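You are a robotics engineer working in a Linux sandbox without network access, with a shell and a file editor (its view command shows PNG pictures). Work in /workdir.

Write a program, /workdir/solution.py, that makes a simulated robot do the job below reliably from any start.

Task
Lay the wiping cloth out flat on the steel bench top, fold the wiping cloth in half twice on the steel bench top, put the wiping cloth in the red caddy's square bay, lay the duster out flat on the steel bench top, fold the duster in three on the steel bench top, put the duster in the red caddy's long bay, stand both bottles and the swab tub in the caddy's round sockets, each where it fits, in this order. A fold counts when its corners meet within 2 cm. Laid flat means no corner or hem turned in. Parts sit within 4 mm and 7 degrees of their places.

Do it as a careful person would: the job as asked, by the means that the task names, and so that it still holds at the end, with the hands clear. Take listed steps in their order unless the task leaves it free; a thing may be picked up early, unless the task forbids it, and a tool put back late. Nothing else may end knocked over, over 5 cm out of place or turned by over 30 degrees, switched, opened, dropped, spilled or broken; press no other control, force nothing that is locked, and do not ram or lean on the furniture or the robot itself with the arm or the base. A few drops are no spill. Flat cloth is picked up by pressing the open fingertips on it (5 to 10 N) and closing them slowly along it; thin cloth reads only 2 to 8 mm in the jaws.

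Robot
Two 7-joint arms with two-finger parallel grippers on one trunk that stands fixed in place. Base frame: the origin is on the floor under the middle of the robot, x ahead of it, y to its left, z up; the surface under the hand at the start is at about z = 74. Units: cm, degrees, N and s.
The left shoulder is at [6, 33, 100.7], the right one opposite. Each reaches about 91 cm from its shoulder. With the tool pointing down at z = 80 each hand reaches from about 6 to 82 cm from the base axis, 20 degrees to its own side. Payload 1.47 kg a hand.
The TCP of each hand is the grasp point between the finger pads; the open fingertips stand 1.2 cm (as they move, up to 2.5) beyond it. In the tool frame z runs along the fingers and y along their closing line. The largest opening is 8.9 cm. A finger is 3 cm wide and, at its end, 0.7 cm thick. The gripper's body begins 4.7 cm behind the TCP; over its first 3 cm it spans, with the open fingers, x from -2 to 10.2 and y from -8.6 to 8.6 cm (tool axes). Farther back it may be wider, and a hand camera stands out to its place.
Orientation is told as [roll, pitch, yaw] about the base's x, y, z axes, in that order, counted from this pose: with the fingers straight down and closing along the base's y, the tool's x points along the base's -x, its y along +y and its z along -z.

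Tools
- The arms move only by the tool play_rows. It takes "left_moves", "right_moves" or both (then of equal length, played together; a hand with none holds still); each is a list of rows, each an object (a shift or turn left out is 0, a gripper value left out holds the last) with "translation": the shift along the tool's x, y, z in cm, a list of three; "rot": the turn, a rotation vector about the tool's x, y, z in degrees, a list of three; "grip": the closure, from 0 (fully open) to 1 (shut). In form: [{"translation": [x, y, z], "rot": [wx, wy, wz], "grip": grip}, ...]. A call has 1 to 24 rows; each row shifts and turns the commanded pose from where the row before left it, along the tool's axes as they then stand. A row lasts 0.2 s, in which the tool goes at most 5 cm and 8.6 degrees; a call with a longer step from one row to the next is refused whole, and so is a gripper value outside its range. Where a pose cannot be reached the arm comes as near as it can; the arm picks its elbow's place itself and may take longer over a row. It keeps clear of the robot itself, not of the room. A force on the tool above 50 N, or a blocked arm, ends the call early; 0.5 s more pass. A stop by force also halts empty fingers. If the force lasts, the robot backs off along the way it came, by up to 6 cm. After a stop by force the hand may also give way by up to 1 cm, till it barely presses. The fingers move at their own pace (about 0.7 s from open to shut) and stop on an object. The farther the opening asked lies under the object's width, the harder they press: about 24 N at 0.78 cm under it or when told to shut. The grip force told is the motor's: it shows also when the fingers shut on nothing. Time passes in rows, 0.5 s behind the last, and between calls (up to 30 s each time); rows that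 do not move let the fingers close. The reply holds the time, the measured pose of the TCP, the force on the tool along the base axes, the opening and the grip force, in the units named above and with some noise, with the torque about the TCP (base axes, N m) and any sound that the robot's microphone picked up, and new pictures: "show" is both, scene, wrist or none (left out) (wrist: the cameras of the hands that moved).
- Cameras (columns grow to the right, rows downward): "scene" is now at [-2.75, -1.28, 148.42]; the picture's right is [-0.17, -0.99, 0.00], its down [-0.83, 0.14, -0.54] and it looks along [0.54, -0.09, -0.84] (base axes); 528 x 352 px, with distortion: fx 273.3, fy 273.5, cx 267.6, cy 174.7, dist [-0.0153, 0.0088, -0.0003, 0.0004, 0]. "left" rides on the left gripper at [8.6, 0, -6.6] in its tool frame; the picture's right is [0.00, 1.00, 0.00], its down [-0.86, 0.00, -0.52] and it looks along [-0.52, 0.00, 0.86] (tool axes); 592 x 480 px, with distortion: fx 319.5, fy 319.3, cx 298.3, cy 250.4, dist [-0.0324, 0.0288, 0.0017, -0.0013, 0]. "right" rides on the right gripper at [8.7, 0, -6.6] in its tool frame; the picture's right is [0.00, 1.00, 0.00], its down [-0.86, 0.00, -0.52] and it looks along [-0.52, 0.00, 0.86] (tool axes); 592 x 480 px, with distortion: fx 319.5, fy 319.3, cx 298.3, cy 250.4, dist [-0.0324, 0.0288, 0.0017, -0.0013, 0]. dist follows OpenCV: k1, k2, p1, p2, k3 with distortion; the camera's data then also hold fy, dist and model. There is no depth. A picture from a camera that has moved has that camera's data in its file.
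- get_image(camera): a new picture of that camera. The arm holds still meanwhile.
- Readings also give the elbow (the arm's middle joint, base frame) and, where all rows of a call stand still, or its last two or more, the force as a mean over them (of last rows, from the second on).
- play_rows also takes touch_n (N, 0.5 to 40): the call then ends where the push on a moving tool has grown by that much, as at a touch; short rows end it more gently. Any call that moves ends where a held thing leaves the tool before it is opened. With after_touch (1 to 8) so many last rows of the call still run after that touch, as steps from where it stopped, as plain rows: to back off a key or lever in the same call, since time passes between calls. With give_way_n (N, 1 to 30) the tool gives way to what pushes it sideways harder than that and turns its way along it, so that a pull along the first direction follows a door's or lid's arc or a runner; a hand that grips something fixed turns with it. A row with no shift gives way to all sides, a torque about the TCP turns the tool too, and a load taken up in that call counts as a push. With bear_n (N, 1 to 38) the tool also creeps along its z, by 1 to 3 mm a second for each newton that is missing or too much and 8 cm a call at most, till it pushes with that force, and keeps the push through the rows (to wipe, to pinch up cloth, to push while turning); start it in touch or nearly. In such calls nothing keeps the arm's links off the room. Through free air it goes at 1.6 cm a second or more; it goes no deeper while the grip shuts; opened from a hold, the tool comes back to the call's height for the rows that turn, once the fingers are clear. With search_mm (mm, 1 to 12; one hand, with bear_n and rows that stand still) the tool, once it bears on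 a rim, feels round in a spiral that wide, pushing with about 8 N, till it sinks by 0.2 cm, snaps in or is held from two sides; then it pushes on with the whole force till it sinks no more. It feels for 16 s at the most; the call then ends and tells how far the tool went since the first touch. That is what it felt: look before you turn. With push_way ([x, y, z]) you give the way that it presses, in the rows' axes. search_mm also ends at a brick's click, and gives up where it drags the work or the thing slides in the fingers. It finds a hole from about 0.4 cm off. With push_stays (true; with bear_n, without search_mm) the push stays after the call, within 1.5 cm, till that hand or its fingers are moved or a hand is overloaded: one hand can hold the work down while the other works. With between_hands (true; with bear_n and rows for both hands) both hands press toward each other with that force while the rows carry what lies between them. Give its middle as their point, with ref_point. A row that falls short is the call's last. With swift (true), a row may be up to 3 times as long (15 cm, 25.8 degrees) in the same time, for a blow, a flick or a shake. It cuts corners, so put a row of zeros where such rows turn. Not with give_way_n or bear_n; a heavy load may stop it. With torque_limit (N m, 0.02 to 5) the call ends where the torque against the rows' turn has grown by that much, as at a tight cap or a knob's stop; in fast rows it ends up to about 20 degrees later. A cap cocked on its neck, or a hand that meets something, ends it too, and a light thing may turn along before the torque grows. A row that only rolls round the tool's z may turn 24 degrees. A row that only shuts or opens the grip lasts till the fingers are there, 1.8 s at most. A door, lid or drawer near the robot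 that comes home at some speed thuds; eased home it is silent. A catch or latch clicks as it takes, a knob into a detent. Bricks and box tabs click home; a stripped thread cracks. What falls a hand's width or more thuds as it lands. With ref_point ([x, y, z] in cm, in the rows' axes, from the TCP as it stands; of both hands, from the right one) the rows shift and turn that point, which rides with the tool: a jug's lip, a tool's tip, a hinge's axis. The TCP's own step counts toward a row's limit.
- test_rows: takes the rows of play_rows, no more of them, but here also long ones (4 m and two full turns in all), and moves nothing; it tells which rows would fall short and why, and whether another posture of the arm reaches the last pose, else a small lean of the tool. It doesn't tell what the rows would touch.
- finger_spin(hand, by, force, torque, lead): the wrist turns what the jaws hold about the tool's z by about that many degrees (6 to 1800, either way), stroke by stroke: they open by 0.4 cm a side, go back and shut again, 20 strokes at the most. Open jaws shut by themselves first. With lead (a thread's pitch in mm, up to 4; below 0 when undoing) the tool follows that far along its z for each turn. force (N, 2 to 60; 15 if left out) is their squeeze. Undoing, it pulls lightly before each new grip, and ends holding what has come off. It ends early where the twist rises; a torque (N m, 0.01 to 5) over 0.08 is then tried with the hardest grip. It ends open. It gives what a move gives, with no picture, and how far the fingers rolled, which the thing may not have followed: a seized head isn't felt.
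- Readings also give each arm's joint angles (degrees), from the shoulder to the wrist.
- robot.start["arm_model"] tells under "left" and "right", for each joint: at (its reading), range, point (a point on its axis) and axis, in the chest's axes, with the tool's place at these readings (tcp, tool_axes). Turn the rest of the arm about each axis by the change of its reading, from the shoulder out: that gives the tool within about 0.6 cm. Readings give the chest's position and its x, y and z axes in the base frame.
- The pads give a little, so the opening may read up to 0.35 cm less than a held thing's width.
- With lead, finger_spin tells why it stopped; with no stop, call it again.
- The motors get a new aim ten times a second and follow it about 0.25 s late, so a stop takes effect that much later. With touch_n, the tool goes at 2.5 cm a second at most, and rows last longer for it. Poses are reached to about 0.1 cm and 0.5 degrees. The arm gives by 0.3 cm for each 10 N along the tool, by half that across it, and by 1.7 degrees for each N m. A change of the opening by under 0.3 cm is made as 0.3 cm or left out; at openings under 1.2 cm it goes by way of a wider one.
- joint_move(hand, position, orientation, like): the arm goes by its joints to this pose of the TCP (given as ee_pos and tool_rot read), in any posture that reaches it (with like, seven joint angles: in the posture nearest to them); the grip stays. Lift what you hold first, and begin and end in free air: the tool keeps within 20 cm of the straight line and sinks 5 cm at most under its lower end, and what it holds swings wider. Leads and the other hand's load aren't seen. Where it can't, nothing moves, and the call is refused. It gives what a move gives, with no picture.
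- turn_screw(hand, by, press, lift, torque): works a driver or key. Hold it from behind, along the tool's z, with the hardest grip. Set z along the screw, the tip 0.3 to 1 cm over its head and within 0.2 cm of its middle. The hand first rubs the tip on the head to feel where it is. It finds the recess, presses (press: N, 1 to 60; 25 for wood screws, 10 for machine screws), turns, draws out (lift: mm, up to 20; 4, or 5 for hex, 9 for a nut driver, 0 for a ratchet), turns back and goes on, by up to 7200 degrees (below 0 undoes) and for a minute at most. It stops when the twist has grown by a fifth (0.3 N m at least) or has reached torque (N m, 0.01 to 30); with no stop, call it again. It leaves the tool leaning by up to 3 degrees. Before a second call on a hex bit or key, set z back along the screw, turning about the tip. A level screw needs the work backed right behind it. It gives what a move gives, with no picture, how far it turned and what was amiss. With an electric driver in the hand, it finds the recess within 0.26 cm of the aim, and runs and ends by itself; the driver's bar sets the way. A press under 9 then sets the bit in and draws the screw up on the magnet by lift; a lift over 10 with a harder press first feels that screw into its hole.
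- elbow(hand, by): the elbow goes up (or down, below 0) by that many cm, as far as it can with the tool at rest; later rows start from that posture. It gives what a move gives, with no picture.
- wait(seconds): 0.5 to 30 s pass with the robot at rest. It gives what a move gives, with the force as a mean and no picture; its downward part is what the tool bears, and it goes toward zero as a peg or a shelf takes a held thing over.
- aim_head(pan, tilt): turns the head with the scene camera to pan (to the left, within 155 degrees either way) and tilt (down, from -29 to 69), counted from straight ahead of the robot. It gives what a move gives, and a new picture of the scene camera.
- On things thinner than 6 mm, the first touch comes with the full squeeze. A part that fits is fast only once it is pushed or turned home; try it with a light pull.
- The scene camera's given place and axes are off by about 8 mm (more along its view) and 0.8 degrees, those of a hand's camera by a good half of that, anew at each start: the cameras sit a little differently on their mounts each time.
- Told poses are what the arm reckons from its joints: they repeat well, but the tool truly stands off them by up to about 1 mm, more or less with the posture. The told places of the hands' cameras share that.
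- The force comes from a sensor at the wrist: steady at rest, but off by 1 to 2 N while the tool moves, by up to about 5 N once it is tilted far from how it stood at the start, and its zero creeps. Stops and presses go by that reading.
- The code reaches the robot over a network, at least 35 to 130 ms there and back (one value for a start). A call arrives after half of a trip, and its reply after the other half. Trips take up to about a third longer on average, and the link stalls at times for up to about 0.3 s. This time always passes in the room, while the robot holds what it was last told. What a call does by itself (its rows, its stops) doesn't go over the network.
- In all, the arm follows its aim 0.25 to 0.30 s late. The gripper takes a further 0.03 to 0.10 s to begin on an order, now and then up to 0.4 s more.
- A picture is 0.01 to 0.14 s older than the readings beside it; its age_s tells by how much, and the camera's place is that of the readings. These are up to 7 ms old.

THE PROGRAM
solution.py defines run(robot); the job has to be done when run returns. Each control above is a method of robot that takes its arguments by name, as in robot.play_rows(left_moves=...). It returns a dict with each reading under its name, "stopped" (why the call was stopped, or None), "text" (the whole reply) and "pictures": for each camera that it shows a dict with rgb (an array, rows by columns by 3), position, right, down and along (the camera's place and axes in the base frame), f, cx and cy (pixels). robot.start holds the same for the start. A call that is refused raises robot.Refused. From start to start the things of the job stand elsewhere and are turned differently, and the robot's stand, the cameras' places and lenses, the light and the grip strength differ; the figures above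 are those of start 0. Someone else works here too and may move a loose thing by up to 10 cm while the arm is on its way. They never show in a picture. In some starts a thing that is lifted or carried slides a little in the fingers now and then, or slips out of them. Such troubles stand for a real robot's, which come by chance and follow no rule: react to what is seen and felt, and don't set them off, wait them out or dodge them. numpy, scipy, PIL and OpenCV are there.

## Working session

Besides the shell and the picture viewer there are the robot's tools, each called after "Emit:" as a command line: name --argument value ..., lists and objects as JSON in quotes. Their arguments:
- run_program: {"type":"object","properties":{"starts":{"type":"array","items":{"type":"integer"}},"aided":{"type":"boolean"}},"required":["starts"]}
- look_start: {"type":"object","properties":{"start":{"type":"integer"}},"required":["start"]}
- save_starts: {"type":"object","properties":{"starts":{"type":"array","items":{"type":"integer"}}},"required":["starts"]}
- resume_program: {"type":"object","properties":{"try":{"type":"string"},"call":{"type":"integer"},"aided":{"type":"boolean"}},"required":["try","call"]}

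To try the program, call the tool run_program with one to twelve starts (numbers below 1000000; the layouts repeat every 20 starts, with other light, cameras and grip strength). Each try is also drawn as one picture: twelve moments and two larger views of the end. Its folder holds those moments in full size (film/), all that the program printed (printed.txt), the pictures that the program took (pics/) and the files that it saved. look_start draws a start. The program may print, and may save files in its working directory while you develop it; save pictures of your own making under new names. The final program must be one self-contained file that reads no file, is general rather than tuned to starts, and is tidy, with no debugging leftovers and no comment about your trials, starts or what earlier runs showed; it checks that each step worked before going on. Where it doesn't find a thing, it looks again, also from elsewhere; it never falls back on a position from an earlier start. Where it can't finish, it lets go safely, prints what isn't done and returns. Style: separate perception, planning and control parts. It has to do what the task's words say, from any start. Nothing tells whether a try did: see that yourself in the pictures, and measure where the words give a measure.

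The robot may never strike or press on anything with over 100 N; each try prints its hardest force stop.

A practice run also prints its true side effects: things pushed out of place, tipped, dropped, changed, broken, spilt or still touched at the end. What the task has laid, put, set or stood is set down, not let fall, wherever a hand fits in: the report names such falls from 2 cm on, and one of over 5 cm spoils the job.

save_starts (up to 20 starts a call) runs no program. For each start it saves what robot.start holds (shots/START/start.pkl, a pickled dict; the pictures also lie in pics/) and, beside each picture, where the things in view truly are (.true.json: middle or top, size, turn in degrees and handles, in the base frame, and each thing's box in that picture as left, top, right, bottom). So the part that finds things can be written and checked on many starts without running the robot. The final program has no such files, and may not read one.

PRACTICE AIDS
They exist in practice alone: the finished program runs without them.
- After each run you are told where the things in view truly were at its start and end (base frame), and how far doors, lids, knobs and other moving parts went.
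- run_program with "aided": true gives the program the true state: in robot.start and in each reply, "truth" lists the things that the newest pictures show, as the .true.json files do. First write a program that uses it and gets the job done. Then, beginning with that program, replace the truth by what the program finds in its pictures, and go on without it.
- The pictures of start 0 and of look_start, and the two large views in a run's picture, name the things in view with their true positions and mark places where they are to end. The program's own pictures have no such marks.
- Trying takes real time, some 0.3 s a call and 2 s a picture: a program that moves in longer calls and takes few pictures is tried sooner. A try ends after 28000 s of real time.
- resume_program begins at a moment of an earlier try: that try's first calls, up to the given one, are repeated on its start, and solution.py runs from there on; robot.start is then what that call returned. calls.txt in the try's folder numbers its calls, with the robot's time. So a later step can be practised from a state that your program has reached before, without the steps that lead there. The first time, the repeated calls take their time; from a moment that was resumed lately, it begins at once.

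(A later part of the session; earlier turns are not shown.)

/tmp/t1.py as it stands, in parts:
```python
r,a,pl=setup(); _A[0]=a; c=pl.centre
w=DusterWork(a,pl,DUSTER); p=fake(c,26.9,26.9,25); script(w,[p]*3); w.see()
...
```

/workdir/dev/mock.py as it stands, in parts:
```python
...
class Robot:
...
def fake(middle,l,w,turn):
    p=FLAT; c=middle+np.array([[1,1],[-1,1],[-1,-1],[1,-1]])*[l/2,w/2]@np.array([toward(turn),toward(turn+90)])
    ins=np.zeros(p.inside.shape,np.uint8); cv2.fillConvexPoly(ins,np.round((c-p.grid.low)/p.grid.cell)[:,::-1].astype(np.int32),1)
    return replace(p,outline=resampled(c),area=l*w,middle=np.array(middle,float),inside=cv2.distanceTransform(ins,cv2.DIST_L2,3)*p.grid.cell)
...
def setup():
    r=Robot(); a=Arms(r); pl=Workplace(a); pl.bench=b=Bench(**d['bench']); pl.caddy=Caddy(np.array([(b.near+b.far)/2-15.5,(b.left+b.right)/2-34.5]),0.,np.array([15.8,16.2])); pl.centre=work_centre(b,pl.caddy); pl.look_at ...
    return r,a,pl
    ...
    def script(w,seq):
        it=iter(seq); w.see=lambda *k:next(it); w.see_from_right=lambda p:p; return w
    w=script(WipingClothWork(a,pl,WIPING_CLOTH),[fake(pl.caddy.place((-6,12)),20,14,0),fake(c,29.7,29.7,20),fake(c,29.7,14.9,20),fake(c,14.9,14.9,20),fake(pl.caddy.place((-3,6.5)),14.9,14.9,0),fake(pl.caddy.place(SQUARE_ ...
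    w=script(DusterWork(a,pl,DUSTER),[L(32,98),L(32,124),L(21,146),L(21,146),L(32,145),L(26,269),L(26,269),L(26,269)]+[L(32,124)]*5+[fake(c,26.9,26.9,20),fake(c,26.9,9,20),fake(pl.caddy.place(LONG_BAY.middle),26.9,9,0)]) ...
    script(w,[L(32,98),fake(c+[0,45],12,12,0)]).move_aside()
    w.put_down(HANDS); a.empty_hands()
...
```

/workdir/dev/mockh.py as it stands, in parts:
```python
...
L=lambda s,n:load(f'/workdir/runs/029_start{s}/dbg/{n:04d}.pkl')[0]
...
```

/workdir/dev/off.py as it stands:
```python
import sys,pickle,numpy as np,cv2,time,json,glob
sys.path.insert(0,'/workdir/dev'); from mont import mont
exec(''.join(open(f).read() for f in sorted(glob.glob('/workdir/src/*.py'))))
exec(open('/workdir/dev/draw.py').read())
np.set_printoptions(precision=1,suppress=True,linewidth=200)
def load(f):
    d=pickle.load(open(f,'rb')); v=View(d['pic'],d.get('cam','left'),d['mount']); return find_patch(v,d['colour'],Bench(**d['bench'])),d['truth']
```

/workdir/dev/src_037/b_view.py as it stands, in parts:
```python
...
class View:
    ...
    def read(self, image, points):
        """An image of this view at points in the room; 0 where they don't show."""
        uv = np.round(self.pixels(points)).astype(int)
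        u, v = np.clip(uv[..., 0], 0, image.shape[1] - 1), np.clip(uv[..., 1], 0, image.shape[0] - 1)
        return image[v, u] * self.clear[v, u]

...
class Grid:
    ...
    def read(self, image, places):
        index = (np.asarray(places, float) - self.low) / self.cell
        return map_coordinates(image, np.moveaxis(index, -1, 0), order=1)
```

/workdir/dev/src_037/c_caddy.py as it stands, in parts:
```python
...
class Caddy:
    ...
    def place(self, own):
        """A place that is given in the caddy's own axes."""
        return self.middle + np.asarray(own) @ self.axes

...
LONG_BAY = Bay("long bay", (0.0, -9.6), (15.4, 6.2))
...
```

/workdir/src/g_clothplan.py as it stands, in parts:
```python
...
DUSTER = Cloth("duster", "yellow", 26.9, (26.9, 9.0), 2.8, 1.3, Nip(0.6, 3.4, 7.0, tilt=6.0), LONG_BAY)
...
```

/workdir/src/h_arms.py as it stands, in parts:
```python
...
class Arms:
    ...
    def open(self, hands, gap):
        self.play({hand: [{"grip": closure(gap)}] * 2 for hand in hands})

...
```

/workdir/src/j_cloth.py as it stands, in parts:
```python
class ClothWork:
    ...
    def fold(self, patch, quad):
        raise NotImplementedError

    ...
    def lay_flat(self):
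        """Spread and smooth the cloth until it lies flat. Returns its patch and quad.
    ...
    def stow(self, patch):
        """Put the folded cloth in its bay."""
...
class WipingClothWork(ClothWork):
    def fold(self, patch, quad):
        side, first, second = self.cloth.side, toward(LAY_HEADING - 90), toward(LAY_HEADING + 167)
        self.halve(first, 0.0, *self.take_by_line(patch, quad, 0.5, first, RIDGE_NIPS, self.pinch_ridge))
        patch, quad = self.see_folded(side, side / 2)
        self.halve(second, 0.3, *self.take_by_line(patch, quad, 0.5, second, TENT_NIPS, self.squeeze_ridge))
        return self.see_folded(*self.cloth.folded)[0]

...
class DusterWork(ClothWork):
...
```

```bash
cd /workdir; cat src/g_clothplan.py; cat dev/n11.py; cat dev/mockh.py; cat dev/build.sh
```

```text
@dataclass(frozen=True)
class Nip:
    """A way to pinch cloth: how far inside of its outline, how wide, how hard, how far the hand goes inward
    as it shuts, and by how much it leans so that the outer finger is the lower one."""
    inset: float
    gap: float
    force: float
    shift: float = 0.0
    tilt: float = 0.0


@dataclass(frozen=True)
class Cloth:
    """A square cloth, its size when folded and by how much its outline may then be off, the most that a single
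    pinched ridge reads in the jaws, and the nip that takes the folded cloth by an edge."""
    name: str
    colour: str
    side: float
    folded: tuple
    tolerance: float
    ridge: float
    lip: Nip
    bay: Bay


WIPING_CLOTH = Cloth("wiping cloth", "blue", 29.7, (14.85, 14.85), 2.2, 0.8, Nip(1.0, 4.0, 8.0, 2.0, 6.0), SQUARE_BAY)
DUSTER = Cloth("duster", "yellow", 26.9, (26.9, 9.0), 2.8, 1.3, Nip(0.6, 3.4, 7.0, tilt=6.0), LONG_BAY)
HEM_TURN = ((2.9, None), (2.5, None), (2.2, -1), (2.0, 6), (1.8, 13), (1.5, 18), (1.1, 16), (0.7, 10), (0.3, 4), (0, 0))
TIP_NIPS = (Nip(1.4, 4.0, 8.0, 0.7), Nip(1.8, 5.0, 10.0, 0.7), Nip(2.2, 5.6, 13.0, 0.7))
RIDGE_NIPS = (Nip(2.5, 4.5, 8.0), Nip(3.2, 4.5, 10.0), Nip(2.8, 5.2, 12.0))
TENT_NIPS = (Nip(2.2, 4.5, 12.0), Nip(2.0, 4.6, 16.0), Nip(2.4, 4.8, 20.0))
TENT_HEIGHT, TENT_SLOPE = 7.5, 21.0
LAY_HEADING = 20.0
CRIMP_MARGIN = 0.9


def work_centre(bench, caddy):
    """A free place on the bench top where the hands reach all corners of a cloth."""
    y = max(caddy.corners()[:, 1].max() + 25, 3.0)
    near_corner = np.array([0.0, y]) + 19.6 * toward(LAY_HEADING + 135) - SHOULDERS["left"][:2]
    clear_of_shoulder = math.sqrt(max((NEAREST + 0.5) ** 2 - near_corner[1] ** 2, 0)) - near_corner[0]
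    return np.array([max(bench.near + 22, 44.0, clear_of_shoulder), y])


def unevenness(patch, cloth):
    """By how many cm a cloth is off lying flat; large where it isn't open."""
    quad = fit_quad(patch)
    if quad is None or patch.area < 0.6 * cloth.side ** 2:
        return 10.0
    lacking = cloth.side - hem_lengths(patch, quad).min()
    return max(quad.dents.max(), 0.7 * (cloth.side - quad.sides.min()), quad.waviness, 0.4 * quad.skew,
               min(2 * (lacking - 1.15), 0.7 * lacking))


def lies_open(patch, cloth, flipped):
    """Whether a cloth is open enough for smoothing. After a flip its faults lie on top, so they may be greater."""
    return unevenness(patch, cloth) < (9 if flipped else 6) and (flipped or patch.area > 0.74 * cloth.side ** 2)


def fold_error(quad, length, width):
    """By how many cm a folded cloth is off a rectangle of the size that it should have."""
    if quad is None:
        return 10.0
    sides = np.roll(quad.sides, int(quad.sides[0] + quad.sides[2] < quad.sides[1] + quad.sides[3]))
    over = sides - [length, width, length, width]
    return max(1.2 * over.max(), -0.8 * over.min(), 0.8 * quad.dents.max(), 1.2 * quad.waviness, 0.7 * quad.skew)


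def pinch_poses(hand, spot, direction, gap):
    """The poses in reach that pinch at a spot along a direction with both fingertips level."""
    yaw = closing_yaw(hand, spot, direction)
    poses = [Pose(at(spot, TABLE), yaw + half, lean * toward(yaw), gap)
             for half in (0, -180, 180) for lean in (0, 6, -6, 12, -12, 20, -20)]
    return [pose for pose in poses if wrist_strain(hand, pose) < 163 and in_reach(hand, pose.moved(up=9))]


def easiest_grips(choices, later=lambda hand, pose: pose):
    """One pose a hand from its choices, or None. `later` tells how the hand will stand at the end."""
    def effort(hand, pose):
        strain = wrist_strain(hand, later(hand, pose))
        most = max(strain, wrist_strain(hand, pose))
        return most + 8 * apart(pose.lean, 0) + 150 * (most > 155) + 1e4 * (strain > 164)

    options = [dict(zip(choices, poses)) for poses in itertools.product(*choices.values())]
    for effort_sum, k in sorted((sum(effort(*item) for item in poses.items()), k) for k, poses in enumerate(options)):
        if effort_sum < 1e4 and (len(choices) == 1 or hands_room(options[k]) > 1.6):
            return options[k]
    return None


def by_side(first, second, place=lambda thing: thing):
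    """Two things, each for the hand on its side."""
    return dict(zip(HANDS, sorted((first, second), key=lambda thing: -place(thing)[1])))


@dataclass
class Spread:
    """Two grips with the ways from them into the cloth, the hands' turns in the air and the way they then draw.

    With `flip` the cloth comes to lie on its other face, so that what was tucked under shows on top."""
    nip: Nip
    inward: dict
    grips: dict
    turns: dict
    way: np.ndarray
    flip: bool

    def outward(self, poses):
        """The ways in which the pinched tips point when the hands stand like this."""
        return {hand: toward(heading(-self.inward[hand]) + pose.yaw - self.grips[hand].yaw) for hand, pose in poses.items()}


def rim_between(patch, a, b):
    steps = abs(a.index - b.index)
    return min(steps, len(patch.outline) - steps) * OUTLINE_STEP


def spread_choices(patch, quad, cloth):
    """Pairs of tips with how much they promise to open the cloth."""
    if quad is not None and patch.area > 0.72 * cloth.side ** 2:
        tips = quad_tips(patch, quad)
        return [(a.quality * b.quality * math.exp(-abs(cloth.side - side) / 3), a, b)
                for a, b, side in zip(tips, tips[1:] + tips[:1], quad.sides)]
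    choices = []
    for a, b in itertools.combinations(find_tips(patch), 2):
        span = apart(a.place, b.place) / cloth.side
        hem = abs(rim_between(patch, a, b) / cloth.side - 1) < 0.25
        fit = 0.5 if span > 1.04 else (1.0 if hem else 0.7) * min(1.0, 0.35 + span)
        choices.append(((0.1 + a.quality) * (0.1 + b.quality) * fit, a, b))
    return choices


def ranked_pairs(patch, quad, cloth, released):
    """Pairs of tips, best first. Taking the cloth again where it was just released gains little."""
    def worth(promise, a, b):
        again = sum(any(apart(tip.place, place) < 6 for place in released) for tip in (a, b))
        squarely = abs(unit(a.place - b.place) @ toward(LAY_HEADING + 90))
        return promise * (0.75 + 0.25 * squarely) * (1.0, 0.9, 0.15)[again]

    return sorted(((worth(*choice), *choice[1:]) for choice in spread_choices(patch, quad, cloth)),
                  key=lambda choice: -choice[0])


def plan_spread(patch, a, b, centre, nip, flip):
    """How to spread a cloth by these two tips, or None where the hands can't take both."""
    tips = by_side(a, b, lambda tip: tip.place)
    spots = {hand: tip.place + nip.inset * tip.inward for hand, tip in tips.items()}
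    line = unit(spots["left"] - spots["right"])
    if apart(*spots.values()) < 11.5 or line[1] < 0.2:
        return None
    ahead = toward(LAY_HEADING) * np.sign((patch.middle - a.place) @ across(line) + 1e-6)
    swing = LAY_HEADING + 90 - heading(line)
    out = {"left": toward(LAY_HEADING + 90), "right": toward(LAY_HEADING - 90)}
    turns = {hand: swing + wrap(heading(out[hand] * (-0.4 if flip else 1) + ahead) - heading(-tip.inward) - swing)
             for hand, tip in tips.items()}
    grips = easiest_grips({hand: pinch_poses(hand, spots[hand], tip.inward, nip.gap) for hand, tip in tips.items()},
                          lambda hand, pose: Pose(at(centre + 12 * out[hand], TABLE), pose.yaw + turns[hand]))
    inward = {hand: tip.inward for hand, tip in tips.items()}
    return Spread(nip, inward, grips, turns, -ahead if flip else ahead, flip) if grips else None


@dataclass
class Stroke:
    """Where a smoothing stroke for a corner begins, which way it goes and how far the hand opens for it.

    A stroke that crimps halts on the corner's tip and bends the cloth behind it against its curl."""
    corner: np.ndarray
    start: np.ndarray
    way: np.ndarray
    gap: float
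    need: float
    crimps: bool = False


def times_at(corner, strokes):
    return sum(apart(corner, stroke.corner) < 6 for stroke in strokes)


def owes_crimp(corner, done):
    return not times_at(corner, [stroke for stroke in done if stroke.crimps])


def corner_strokes(patch, quad, cloth, done, curled):
    """A stroke for each corner: out along the diagonal, or across a hem that is turned in there."""
    short = np.maximum(cloth.side - quad.sides, 0)
    along = [unit(quad.corners[(k + 1) % 4] - quad.corners[k]) for k in range(4)]

    def turned_in(k):
        band = [quad.corners[k] + s * along[k] + depth * across(along[k])
                for s in np.arange(2, quad.sides[k] - 2) for depth in np.arange(0.9, 5.0, 0.2)]
        return (short[k - 1] + short[(k + 1) % 4]) * (0.03 + patch.roughness(band))

    hem = max(range(4), key=turned_in)
    widths = {hem: (short[hem - 1], along[hem]), (hem + 1) % 4: (short[(hem + 1) % 4], -along[hem])}
    strokes = []
    for k, (corner, dent) in enumerate(zip(quad.corners, quad.dents)):
        width, inward = widths.get(k, (0.0, None))
        if width > 1.7:
            way = unit(-across(along[hem]) - 0.25 * inward)
            strokes.append(Stroke(corner, corner + 2.0 * inward - np.clip(width + 2.7, 6, 9) * way, way, 8.6, width ** 2))
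        else:
            way, inset = unit(corner - quad.middle), float(np.clip(2 * dent + 2.2, 6.0, 9.0))
            owed = curled and owes_crimp(corner, done)
            need = dent ** 2 + 0.25 * min(max(short[k], short[k - 1]), 1.7) ** 2 + 0.6 * owed
            crimps = dent < 2.2 and (owed or dent > 0.8 and times_at(corner, done) > 0)
            strokes.append(Stroke(corner, corner - inset * way, way, min(inset + 1.0, 8.6), need, crimps))
    return strokes


def plan_smoothing(patch, cloth, done, curled):
    """Strokes and poses for the two neighbouring corners that need it most, or None.

    Corners that have been stroked before count for less; corners that are known to be `curled` up are owed a crimp."""
    def need(stroke):
        return stroke.need / (1 + times_at(stroke.corner, done)) ** 2

    strokes = corner_strokes(patch, fit_quad(patch), cloth, done, curled)
    for pair in sorted(zip(strokes, strokes[1:] + strokes[:1]), key=lambda pair: -sum(map(need, pair))):
        pair = by_side(*pair, lambda stroke: stroke.start)
        poses = easiest_grips({hand: pinch_poses(hand, stroke.start, stroke.way, 1.0) for hand, stroke in pair.items()})
        if poses:
            return pair, poses
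    return None


def drawing_path(end, way, hang, drag, floor=TABLE):
    """Points along which cloth that hangs `hang` below the fingertips is laid down and drawn `drag` further."""
    start = end - way * (hang + drag)
    return [at(start, floor + hang + 1.5), at(start + way * (drag + 1.5), floor + hang - 2.5),
            at(end - way * 2.0, floor + 1.6), at(end, floor + 0.8)]


def edge_poses(hand, spot, out, nip):
    """The poses that straddle an edge of a cloth at a spot, with the outer finger the lower one."""
    return [pose.but(lean=pose.lean - nip.tilt * out) for pose in pinch_poses(hand, spot - nip.inset * out, out, nip.gap)]


def hem_turning(pressed, out, nip):
    """Poses in which the inner fingertip stays put while the outer one closes in and rises, turning a hem up."""
    def inner_tip(pose, gap):
        inward = pose.axes[:, 1] * -np.sign(pose.axes[:2, 1] @ out)
        return pose.tip - fingers_short(gap) * pose.axes[:, 2] + inward * gap / 2

    poses = [pressed.but(gap=gap, lean=pressed.lean + (0 if tilt is None else nip.tilt + tilt) * out) for gap, tilt in HEM_TURN]
    return [pose.but(tip=pose.tip + inner_tip(pressed, nip.gap) - inner_tip(pose, max(pose.gap, 0.3))) for pose in poses]


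def fold_line(quad, share, way):
    """The line across a quad at a share of its sides that run nearest to `way`.

    Returns its two ends, the way that those sides truly run, and their length."""
    options = []
    for k in range(4):
        a, b, c, d = np.roll(quad.corners, k, 0)
        options.append((a + share * (d - a), b + share * (c - b), unit(d - a + c - b), (apart(a, d) + apart(b, c)) / 2))
    return max(options, key=lambda option: option[2] @ way)


def line_grips(first, second, nip):
    """Two grips on a fold line that close across it, or None."""
    line = unit(second - first)
    spots = by_side(first + nip.inset * line, second - nip.inset * line)
    return easiest_grips({hand: pinch_poses(hand, spot, across(line), nip.gap) for hand, spot in spots.items()})


def astride_ridge(grips, right, slope, depth):
    """The left hand astride of a ridge that slopes down from where the right hand holds it."""
    line, angle = unit(grips["left"].xy - grips["right"].xy), math.radians(slope)
    reach = apart(grips["left"].xy, grips["right"].xy) - 0.4
    along, down = reach * math.cos(angle) - depth * math.sin(angle), reach * math.sin(angle) + depth * math.cos(angle)
    return Pose(right.moved(along * line, up=1.2 - down).tip, grips["left"].yaw, grips["left"].lean - slope * line)


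def carried(held, middle, swing=0.0):
    """Hands moved as one, so that the point between their tips is at `middle`, and turned about it."""
    centre = np.mean([pose.tip for pose in held.values()], axis=0)
    turn = Rotation.from_euler("z", swing, degrees=True).as_matrix()
    return {hand: Pose(middle + turn @ (pose.tip - centre), pose.yaw + swing, turn[:2, :2] @ pose.lean)
            for hand, pose in held.items()}


def plan_stow(quad, cloth, caddy):
    """Grips on the near edge of a folded cloth, the way out over that edge, the length that hangs from them
    and how far they are off the edge's middle.

    A wide edge is taken by both hands if they can. A narrow one is taken by the right hand, beside the fold that
    ties the lowest layer to the others."""
    nip, target, way = cloth.lip, caddy.place(cloth.bay.middle), toward(caddy.turn + 180)
    first, second, out, length = fold_line(quad, 1.0, toward(LAY_HEADING + 180))
    line, edge = unit(second - first), (first + second) / 2
    ends = by_side(first + 2.3 * line, second - 2.3 * line)
    holds = [ends, {"right": edge}] if cloth.folded[1] > 13 else [{"right": ends["left"]}]
    hang, swing = length - nip.inset - nip.gap / 2, wrap(heading(way) - heading(out))

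    def there(hand, pose, along=0.0, up=0.0):
        side = (pose.xy - edge) @ across(out)
        return Pose(at(target + along * way + side * across(way), TABLE + up), pose.yaw + swing,
                    apart(pose.lean, 0) * toward(heading(pose.lean) + swing))

    def reaching(hand, poses, slack):
        highest = [there(hand, pose, -length / 2, hang + 4) for pose in poses]
        lacking = [apart(within_reach(hand, pose).lean, pose.lean) for pose in highest]
        return [pose for pose, lean in zip(poses, lacking) if lean <= min(lacking) + slack]

    for spots, slack in itertools.product(holds, (3, 7, 13, 50)):
        grips = easiest_grips({hand: reaching(hand, edge_poses(hand, spot, out, nip), slack) for hand, spot in spots.items()}, there)
        if grips:
            return grips, out, hang, (np.mean(list(spots.values()), axis=0) - edge) @ across(out)
    raise Setback(f"the folded {cloth.name} is out of reach")


def path_into_bay(caddy, cloth, hang):
    """Points along which a hanging cloth is let down behind the far wall of its bay and then drawn in over it."""
    middle, way = caddy.place(cloth.bay.middle), toward(caddy.turn + 180)
    behind, dip = (2.8, 1.6) if cloth.bay is LONG_BAY else (1.4, 0.3)
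    start = at(middle - way * (cloth.bay.half[0] + behind), RIM + hang - dip)
    run = at(middle + way * (hang - cloth.folded[0] / 2 + 0.3), CADDY_FLOOR + 1.0) - start
    return [start + [0, 0, dip + 3.0]] + [start + run * [along, along, down] for along, down in
                                          ((0, 0), (0.24, 0.07), (0.5, 0.3), (0.76, 0.68), (0.92, 0.96), (1, 1))]


def peeling_stroke(patch):
    """For a cloth that lies folded corner to corner: a place on the upper corner and a shift that bares the lower one."""
    size, corners = cv2.minEnclosingTriangle(patch.outline.astype(np.float32)[:, None])
    apex, a, b = max((np.roll(corners[:, 0], k, 0) for k in range(3)), key=lambda three: apart(three[1], three[2]))
    if patch.area < 0.8 * size:
        return None
    inward = unit((a + b) / 2 - apex)
    tip = patch.outline[np.argmin(patch.outline @ inward)]
    return tip + 3.0 * inward, 9.0 * inward


def spot_between_walls(patch, caddy):
    """A place on a cloth that lies in or on the caddy, with none of its walls under it."""
    places = patch.inner_places(2.0)[::7]
    room = np.max([caddy.gap(places)] + [-caddy.beyond(bay, places).max(1) for bay in (SQUARE_BAY, LONG_BAY)], axis=0)
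    return places[np.argmax(np.minimum(room, 4.5) + 0.1 * patch.grid.read(patch.inside, places))]
REAL_LIMIT[0] = 1560
def snap(arms, cam, name):
    cv2.imwrite(f"dbg/{name}.png", arms.look(cam).rgb[..., ::-1].astype(np.uint8))
def _lifted(s, r, grips, *a, **k):
    log("pinched", "hem", [s.opening(h) for h in grips]); snap(s, "right", f"g{_N[0]}")
_after(Arms, "lift_hem", _lifted)
def main(robot):
    global CRIMP_MARGIN
    n = start_number() % 12
    CRIMP_MARGIN = (0.55, 1.0)[n % 2]
    arms = Arms(robot); _A[0] = arms; place = Workplace(arms); place.survey()
    containers = ContainerWork(arms, place); containers.clear_the_way()
    blue, duster = WipingClothWork(arms, place, WIPING_CLOTH), DusterWork(arms, place, DUSTER)
    w, other = (blue, duster) if n in (0, 3, 6) else (duster, blue)
    other.move_aside()
    if w is blue:
        first = w.smooth_out; state = []
        def forced(patch, curled):
            patch, off = first(patch, curled); state.append(1)
            return patch, off if len(state) > 1 else 2.0
        w.smooth_out = forced
    attempt(arms, w.put_away)
import os,sys
exec(open('/workdir/dev/mock.py').read().split("if __name__")[0])
os.makedirs('/tmp/mk_start3',exist_ok=True); os.chdir('/tmp/mk_start3')
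exec(open('/workdir/dev/hooks.py').read()); exec(open(f'/workdir/dev/{sys.argv[1]}.py').read())
L=lambda s,n:load(f'/workdir/runs/029_start{s}/dbg/{n:04d}.pkl')[0]
def script(w,seq):
    it=iter(seq)
    def see(*k):
        p=next(it); w.arms.look('left'); _seen(w,p); return p
    w.see=see; w.see_from_right=lambda p:p; return w
exec(open(sys.argv[2]).read() if len(sys.argv)>2 else '')
#!/bin/bash
cd /workdir; cat src/*.py dev/draw.py dev/hooks.py dev/$1.py > solution.py; python3 -m py_compile solution.py
```

```bash
cd /workdir; python3 - <<'E'
s=open('dev/mock.py').read()
old=s[s.index("    w=script(DusterWork(a,pl,DUSTER),[L(32,98)"):s.index("    script(w,[L(32,98),fake(c+[0,45]")]
new='''    w=script(DusterWork(a,pl,DUSTER),[L(32,98),L(32,124),L(21,146),L(21,146),L(32,145),L(26,269),L(26,269),L(26,269)]+[L(32,124)]*5+[fake(c,26.9,26.9,20)]*30); pq=w.lay_flat(); print('flat',r.t)
    script(w,[fake(c,26.9,9,20),fake(pl.caddy.place(LONG_BAY.middle),26.9,9,0)]); w.stow(w.fold(*pq)); print('duster',r.t)
'''
open('dev/mock.py','w').write(s.replace(old,new))
E
python3 dev/mock.py 2>&1 | tail -20; cat dev/hooks.py; cat /tmp/t1.py
```

```text
[47.7  3. ] [ 45.2 -41.1]
blue 131.2
flat 519.8000000000005
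duster 580.3000000000004
dict_values([array([ 73.2, -51.1]), array([ 73.2, -35.1]), array([ 71.2, -24.6])])
seated 698.4000000000008
[((10, 28, 'slant'), 21), ((10, 28, 'turn+slant'), 15), ((26, 0, 'slant'), 7), ((26, 0, 'turn+slant'), 29), ((26, 20, 'slant'), 12), ((26, 20, 'turn+slant'), 24), ((35, -8, 'slant'), 12), ((35, -8, 'turn+slant'), 24), ((44, 5, 'none'), 8), ((44, 5, 'slant'), 9), ((44, 5, 'turn+slant'), 19)]
True


# ---- dev hooks
import time as _time, pickle as _pickle, os as _os, traceback as _tb
np.set_printoptions(precision=1, suppress=True, linewidth=200)
_LOG = open("log.txt", "w"); _T0 = _time.time(); _N = [0]; _A = [None]; _os.makedirs("dbg", exist_ok=True)
def log(*a):
    s = _A[0].readings if _A[0] else {}
    print(f"[{_N[0]}] t={s.get('time', 0):.0f} r={_time.time() - _T0:.0f}", *a, file=_LOG, flush=True)
def truth(name):
    for t in _A[0].readings.get("truth") or []:
        if t["name"] == name: return t
REAL_LIMIT = [3000]; VERBOSE = [0]
_call = Arms.call
def _logged(self, tool, **k):
    if _time.time() - _T0 > REAL_LIMIT[0] + (150 if self.deadline == math.inf else 0): log("WATCHDOG"); raise OutOfTime("watchdog")
    _before = self.readings["time"]
    _A[0] = self; rep = _call(self, tool, **k); _N[0] += 1
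    for cam, pic in rep.get("pictures", {}).items(): self.last_picture = pic
    extra = [l for l in rep["text"].split("\n") if not l.startswith(("left_", "right_", "time", "chest", "head")) and "joints allow" not in l]
    extra = [l for l in extra if not l.startswith(("hardest press", "stops so far"))]
    if tool == "joint_move" and (VERBOSE[0] or np.abs(np.array(k["like"]) - rep[k["hand"] + "_joint angles"]).max() > 30): log("joint_move", k["hand"], np.array(k["like"]), np.array(rep[k["hand"] + "_joint angles"]), f"{rep['time'] - _before:.1f}s out {self.elbow_out(k['hand']):.1f}")
    if "touch_n" in k and "as much as was asked;" in str(rep.get("stopped")): return rep
    if extra and tool not in ("get_image", "wait") and "bear_n" not in k: log("   !", " | ".join(extra)[:260])
    elif rep.get("stopped"): log("   ! stopped", rep["stopped"])
    return rep
Arms.call = _logged
def _after(cls, name, report):
    f = getattr(cls, name)
    def g(self, *a, **k):
        r = f(self, *a, **k); report(self, r, *a, **k); return r
    setattr(cls, name, g)
def _before(cls, name, report=None):
    f = getattr(cls, name)
    def g(self, *a, **k):
        log(">", name, *(report(self, *a, **k) if report else ())); return f(self, *a, **k)
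    setattr(cls, name, g)
def _tinit(self, *a): Exception.__init__(self, *a); log("RAISE", type(self).__name__, *a)
Trouble.__init__ = _tinit
def state(tag, hands=HANDS):
    a = _A[0]
    log(tag, *[f"| {h[0]} tip {a.pose(h).tip} yaw {a.pose(h).yaw:.0f} F {a.force(h)} w {a.opening(h)}" for h in hands])
_after(Arms, "follow", lambda s, r, wp, *a, **k: r and "touch_n" not in k and state("   follow: " + str(r)[:60] + " goal " + str({h: (p.tip, round(p.yaw)) for h, p in wp[-1].items()}), list(wp[0])))
_after(Arms, "pinch", lambda s, r, grips, *a, **k: log("pinched", a[:1], [s.opening(h) for h in grips]))
_after(Arms, "tauten", lambda s, r, *a: log(f"taut {r:.1f}", s.opening("left"), s.opening("right")))
_after(Arms, "feel_down", lambda s, r, hand, z, *a: log(f"felt {r - z:.2f} over the lowest", s.opening(hand)))
def corner_errors(t, q):
    C = np.array(t["own_corners"]); return np.array([np.hypot(*(q.corners - c[:2]).T).min() for c in C]), C[:, 2] - 74
_LAST = {}
def _seen(self, p, *a, **k):
    t = truth(self.cloth.name) or {}; q = fit_quad(p)
    log("SEE", self.cloth.colour, f"area {p.area / self.cloth.side ** 2:.2f}", "open", t.get("lies_open"), "top", t.get("top_z"),
        f"sides {q.sides} dents {q.dents} wav {q.waviness:.1f} skew {q.skew:.1f}" if q else "", f"short {corner_errors(t, q)[0]} z {corner_errors(t, q)[1]} unev {unevenness(p, self.cloth):.2f} {p.view.camera[0]}" if q and t and t.get("lies_open", 0) > .6 else "")
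    _pickle.dump(dict(pic=self.arms.last_picture, cam=p.view.camera, mount=self.arms.mounts.get(p.view.camera), truth=t, colour=self.cloth.colour, bench=vars(self.place.bench)), open(f"dbg/{_N[0]:04d}.pkl", "wb"))
    _LAST.update(p=p, t=t, n=_N[0]); show()
_after(ClothWork, "see", _seen); _after(ClothWork, "see_from_right", _seen)
def show(marks=()):
    p, t = _LAST["p"], _LAST["t"]
    cv2.imwrite(f"dbg/{_LAST['n']:04d}.png", draw_patch(p, t.get("own_corners"), marks=marks, text=f"{_os.getcwd().split('start')[-1]}:{_LAST['n']} {t.get('lies_open')}"))
def _approached(self, r, grips, patch):
    show([g.xy for g in grips.values()])
    if not r: log("MOVED")
_after(ClothWork, "approach", _approached)
_after(Workplace, "survey", lambda s, r: _pickle.dump(dict(mounts=s.arms.mounts, bench=vars(s.bench), caddy=vars(s.caddy), containers={c.name: xy for c, xy in s.containers.items()}), open("dbg/survey.sv", "wb")))
_after(Workplace, "caddy_has_moved", lambda s, r: r and log("CADDY MOVED", truth("caddy")))
_after(Workplace, "search", lambda s, r, c: log("searched", c.name[:3], r, truth(c.name)))
_after(ContainerWork, "is_seated", lambda s, r, c: log("SEATED" if r else "NOT SEATED", c.name[:3]))
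_fold_error = fold_error
def fold_error(quad, length, width):
    r = _fold_error(quad, length, width); judge(f"{r:.2f}", "duster" if width < 10 else "wiping cloth"); return r
_after(ClothWork, "is_in_bay", lambda s, r, p: log("IN BAY" if r else "NOT IN BAY", s.place.caddy.beyond(s.cloth.bay, p.outline).max(0)))
_after(ClothWork, "lay_flat", lambda s, r: log("FLAT", s.cloth.colour, _LAST["t"] and (_LAST["t"].get("lies_open"), *corner_errors(_LAST["t"], r[1]))))
for _n in ("shake_loose", "put_down", "push", "fetch", "lay_in_bay", "nudge_into_bay"): _before(ClothWork, _n)
def _which(xy):
    t = _LAST["t"]; return int(np.hypot(*(np.array(t["own_corners"])[:, :2] - xy).T).argmin()) if t else "?"
_before(Arms, "smooth", lambda s, poses, strokes: [f"{_which(k.corner)}{'C' if k.crimps else 'h' if k.gap == 8.6 else 'p'}" for k in strokes.values()])
_before(ClothWork, "spread", lambda s, plan: (plan.nip.inset, "flip" * bool(plan.flip)))
for _n in ("transfer", "put_back", "stand_up"): _before(ContainerWork, _n, lambda s, c, *a: (c.name[:3],))
_before(Arms, "empty_hands"); _before(Workplace, "look_at_caddy")
_fc = find_standing
def find_standing(view, container, bench, near=None):
    r = _fc(view, container, bench, near); t = truth(container.name)
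    if _A[0] and _N[0] > 30 and np.allclose(_A[0].last_picture["position"], view.told_place):
        if r is None or t and apart(r.foot, t["centre"][:2]) > 0.4 or near is not None and apart(r.foot, near[:2]) > 0.7: log("  find", container.name[:3], r and r.foot, "expected", near, "true", t and (t["centre"], t["tilt"]))
        _pickle.dump(dict(pic=_A[0].last_picture, cam=view.camera, mount=_A[0].mounts.get(view.camera), truth=t, name=container.name, bench=vars(bench), near=near), open(f"dbg/c{_N[0]:04d}.pk", "wb"))
    return r
def guarded(f, *a, **k):
    try: return f(*a, **k)
    except Trouble as e: pass
    except OutOfTime: raise
    except Exception: log(_tb.format_exc())
def start_number():
    import re; return int(re.search(r"start(\d+)", _os.getcwd()).group(1))
def resumed(robot, run):
    arms = Arms(robot); _A[0] = arms; place = Workplace(arms)
    d = _pickle.load(open(f"/workdir/runs/{run}_start{start_number()}/dbg/survey.sv", "rb"))
    arms.mounts.update(d["mounts"]); place.bench = b = Bench(**d["bench"]); place.caddy = Caddy(**d["caddy"])
    arms.lane = (b.right + 5, b.left - 3); place.centre = work_centre(b, place.caddy)
    return arms, place
whole_job = run
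def run(robot):
    global _T0; _T0 = _time.time()
    try: guarded(main, robot)
    except OutOfTime: pass
    log("END")
def judge(tag, name):
    t = truth(name)
    if not t: return log("JUDGE", tag)
    C = np.array(t["own_corners"]); D = np.linalg.norm(C[:, None] - C[None], axis=2)
    if name == "duster":
        k = 0 if D[0, 1] > D[0, 3] else 1; C = np.roll(C, -k, 0); u = unit((C[1] - C[0] + C[2] - C[3])[:2]); v = across(u)
        log("JUDGE", tag, f"len {D[k, (k + 1) % 4]:.1f} {D[(k + 2) % 4, (k + 3) % 4]:.1f} across", np.abs([(C[3] - C[0])[:2] @ v, (C[2] - C[1])[:2] @ v]), "along", np.array([(C[3] - C[0])[:2] @ u, (C[2] - C[1])[:2] @ u]), "z", C[:, 2] - 74)
    else: log("JUDGE", tag, "pairs", np.array([D[0, 1], D[2, 3], D[0, 3], D[1, 2], D[0, 2], D[1, 3]]), "z", C[:, 2] - 74)
r,a,pl=setup(); _A[0]=a; c=pl.centre
w=DusterWork(a,pl,DUSTER); p=fake(c,26.9,26.9,25); script(w,[p]*3); w.see()
for k in range(4): print(k, plan_hem_grips(fit_quad(p),k))
plan=best_hem(w,p,fit_quad(p)); _HANG[0]=1; w.approach(plan[0],p); w.spread_by_hem(*plan); print(r.t)
for q in hem_turning(plan[0]['left'],plan[1],HEM_NIP): print(q)
```

```bash
cd /workdir; cat > /tmp/t1.py <<'E'
r,a,pl=setup(); _A[0]=a; c=pl.centre
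w=DusterWork(a,pl,DUSTER); script(w,[L(32,98),L(32,124),L(21,146),L(21,146),L(32,145)]+[fake(c,26.9,26.9,20)]*30); pq=w.lay_flat()
script(w,[fake(c,26.9,9,20),fake(pl.caddy.place(LONG_BAY.middle),26.9,9,0)]); w.stow(w.fold(*pq)); print('duster',r.t)
E
python3 dev/mockh.py n11 /tmp/t1.py 2>&1 | tail; tail -20 /tmp/mk_start3/log.txt; grep -n "def attempt" -A14 src/l_job.py; bash dev/build.sh n11
```

```text
duster 190.9
[85] t=156 r=1    ! 
[86] t=158 r=1 joint_move left [ -9.5 -34.1   0.  136.6   0.   77.5  80.5] [0 0 0 0 0 0 0] 2.0s out 0.0
[86] t=158 r=1    ! 
[87] t=160 r=1 joint_move right [ 51.5  -5.7   0.  127.4   0.   53.2 -60.6] [0 0 0 0 0 0 0] 2.0s out 0.0
[87] t=160 r=1    ! 
[88] t=161 r=1    ! 
[90] t=162 r=1    ! 
[92] t=166 r=1    ! 
[93] t=167 r=1    ! 
[93] t=167 r=1 pinched hem [0.4]
[95] t=172 r=1    ! 
[96] t=177 r=1    ! 
[97] t=179 r=1    ! 
[99] t=184 r=1    ! 
[100] t=189 r=1    ! 
[101] t=190 r=1    ! 
[102] t=191 r=1    ! 
[103] t=191 r=1 SEE yellow area 0.33 open None top None sides [26.9  9.  26.9  9. ] dents [0. 0. 0. 0.] wav 0.0 skew 0.0 
[103] t=191 r=1 JUDGE 0.02
[103] t=191 r=1 IN BAY [-1.9 -1.7]
3:def attempt(arms, action, times=3):
4-    """Do a step; after a trouble, empty the hands and go at it again."""
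5-    for left in reversed(range(times)):
6-        try:
7-            return action()
8-        except Trouble:
9-            if not left:
10-                raise
11-            arms.empty_hands()
12-
13-
14-def run(robot):
15-    arms = Arms(robot)
16-    place = Workplace(arms)
17-    containers = ContainerWork(arms, place)
```

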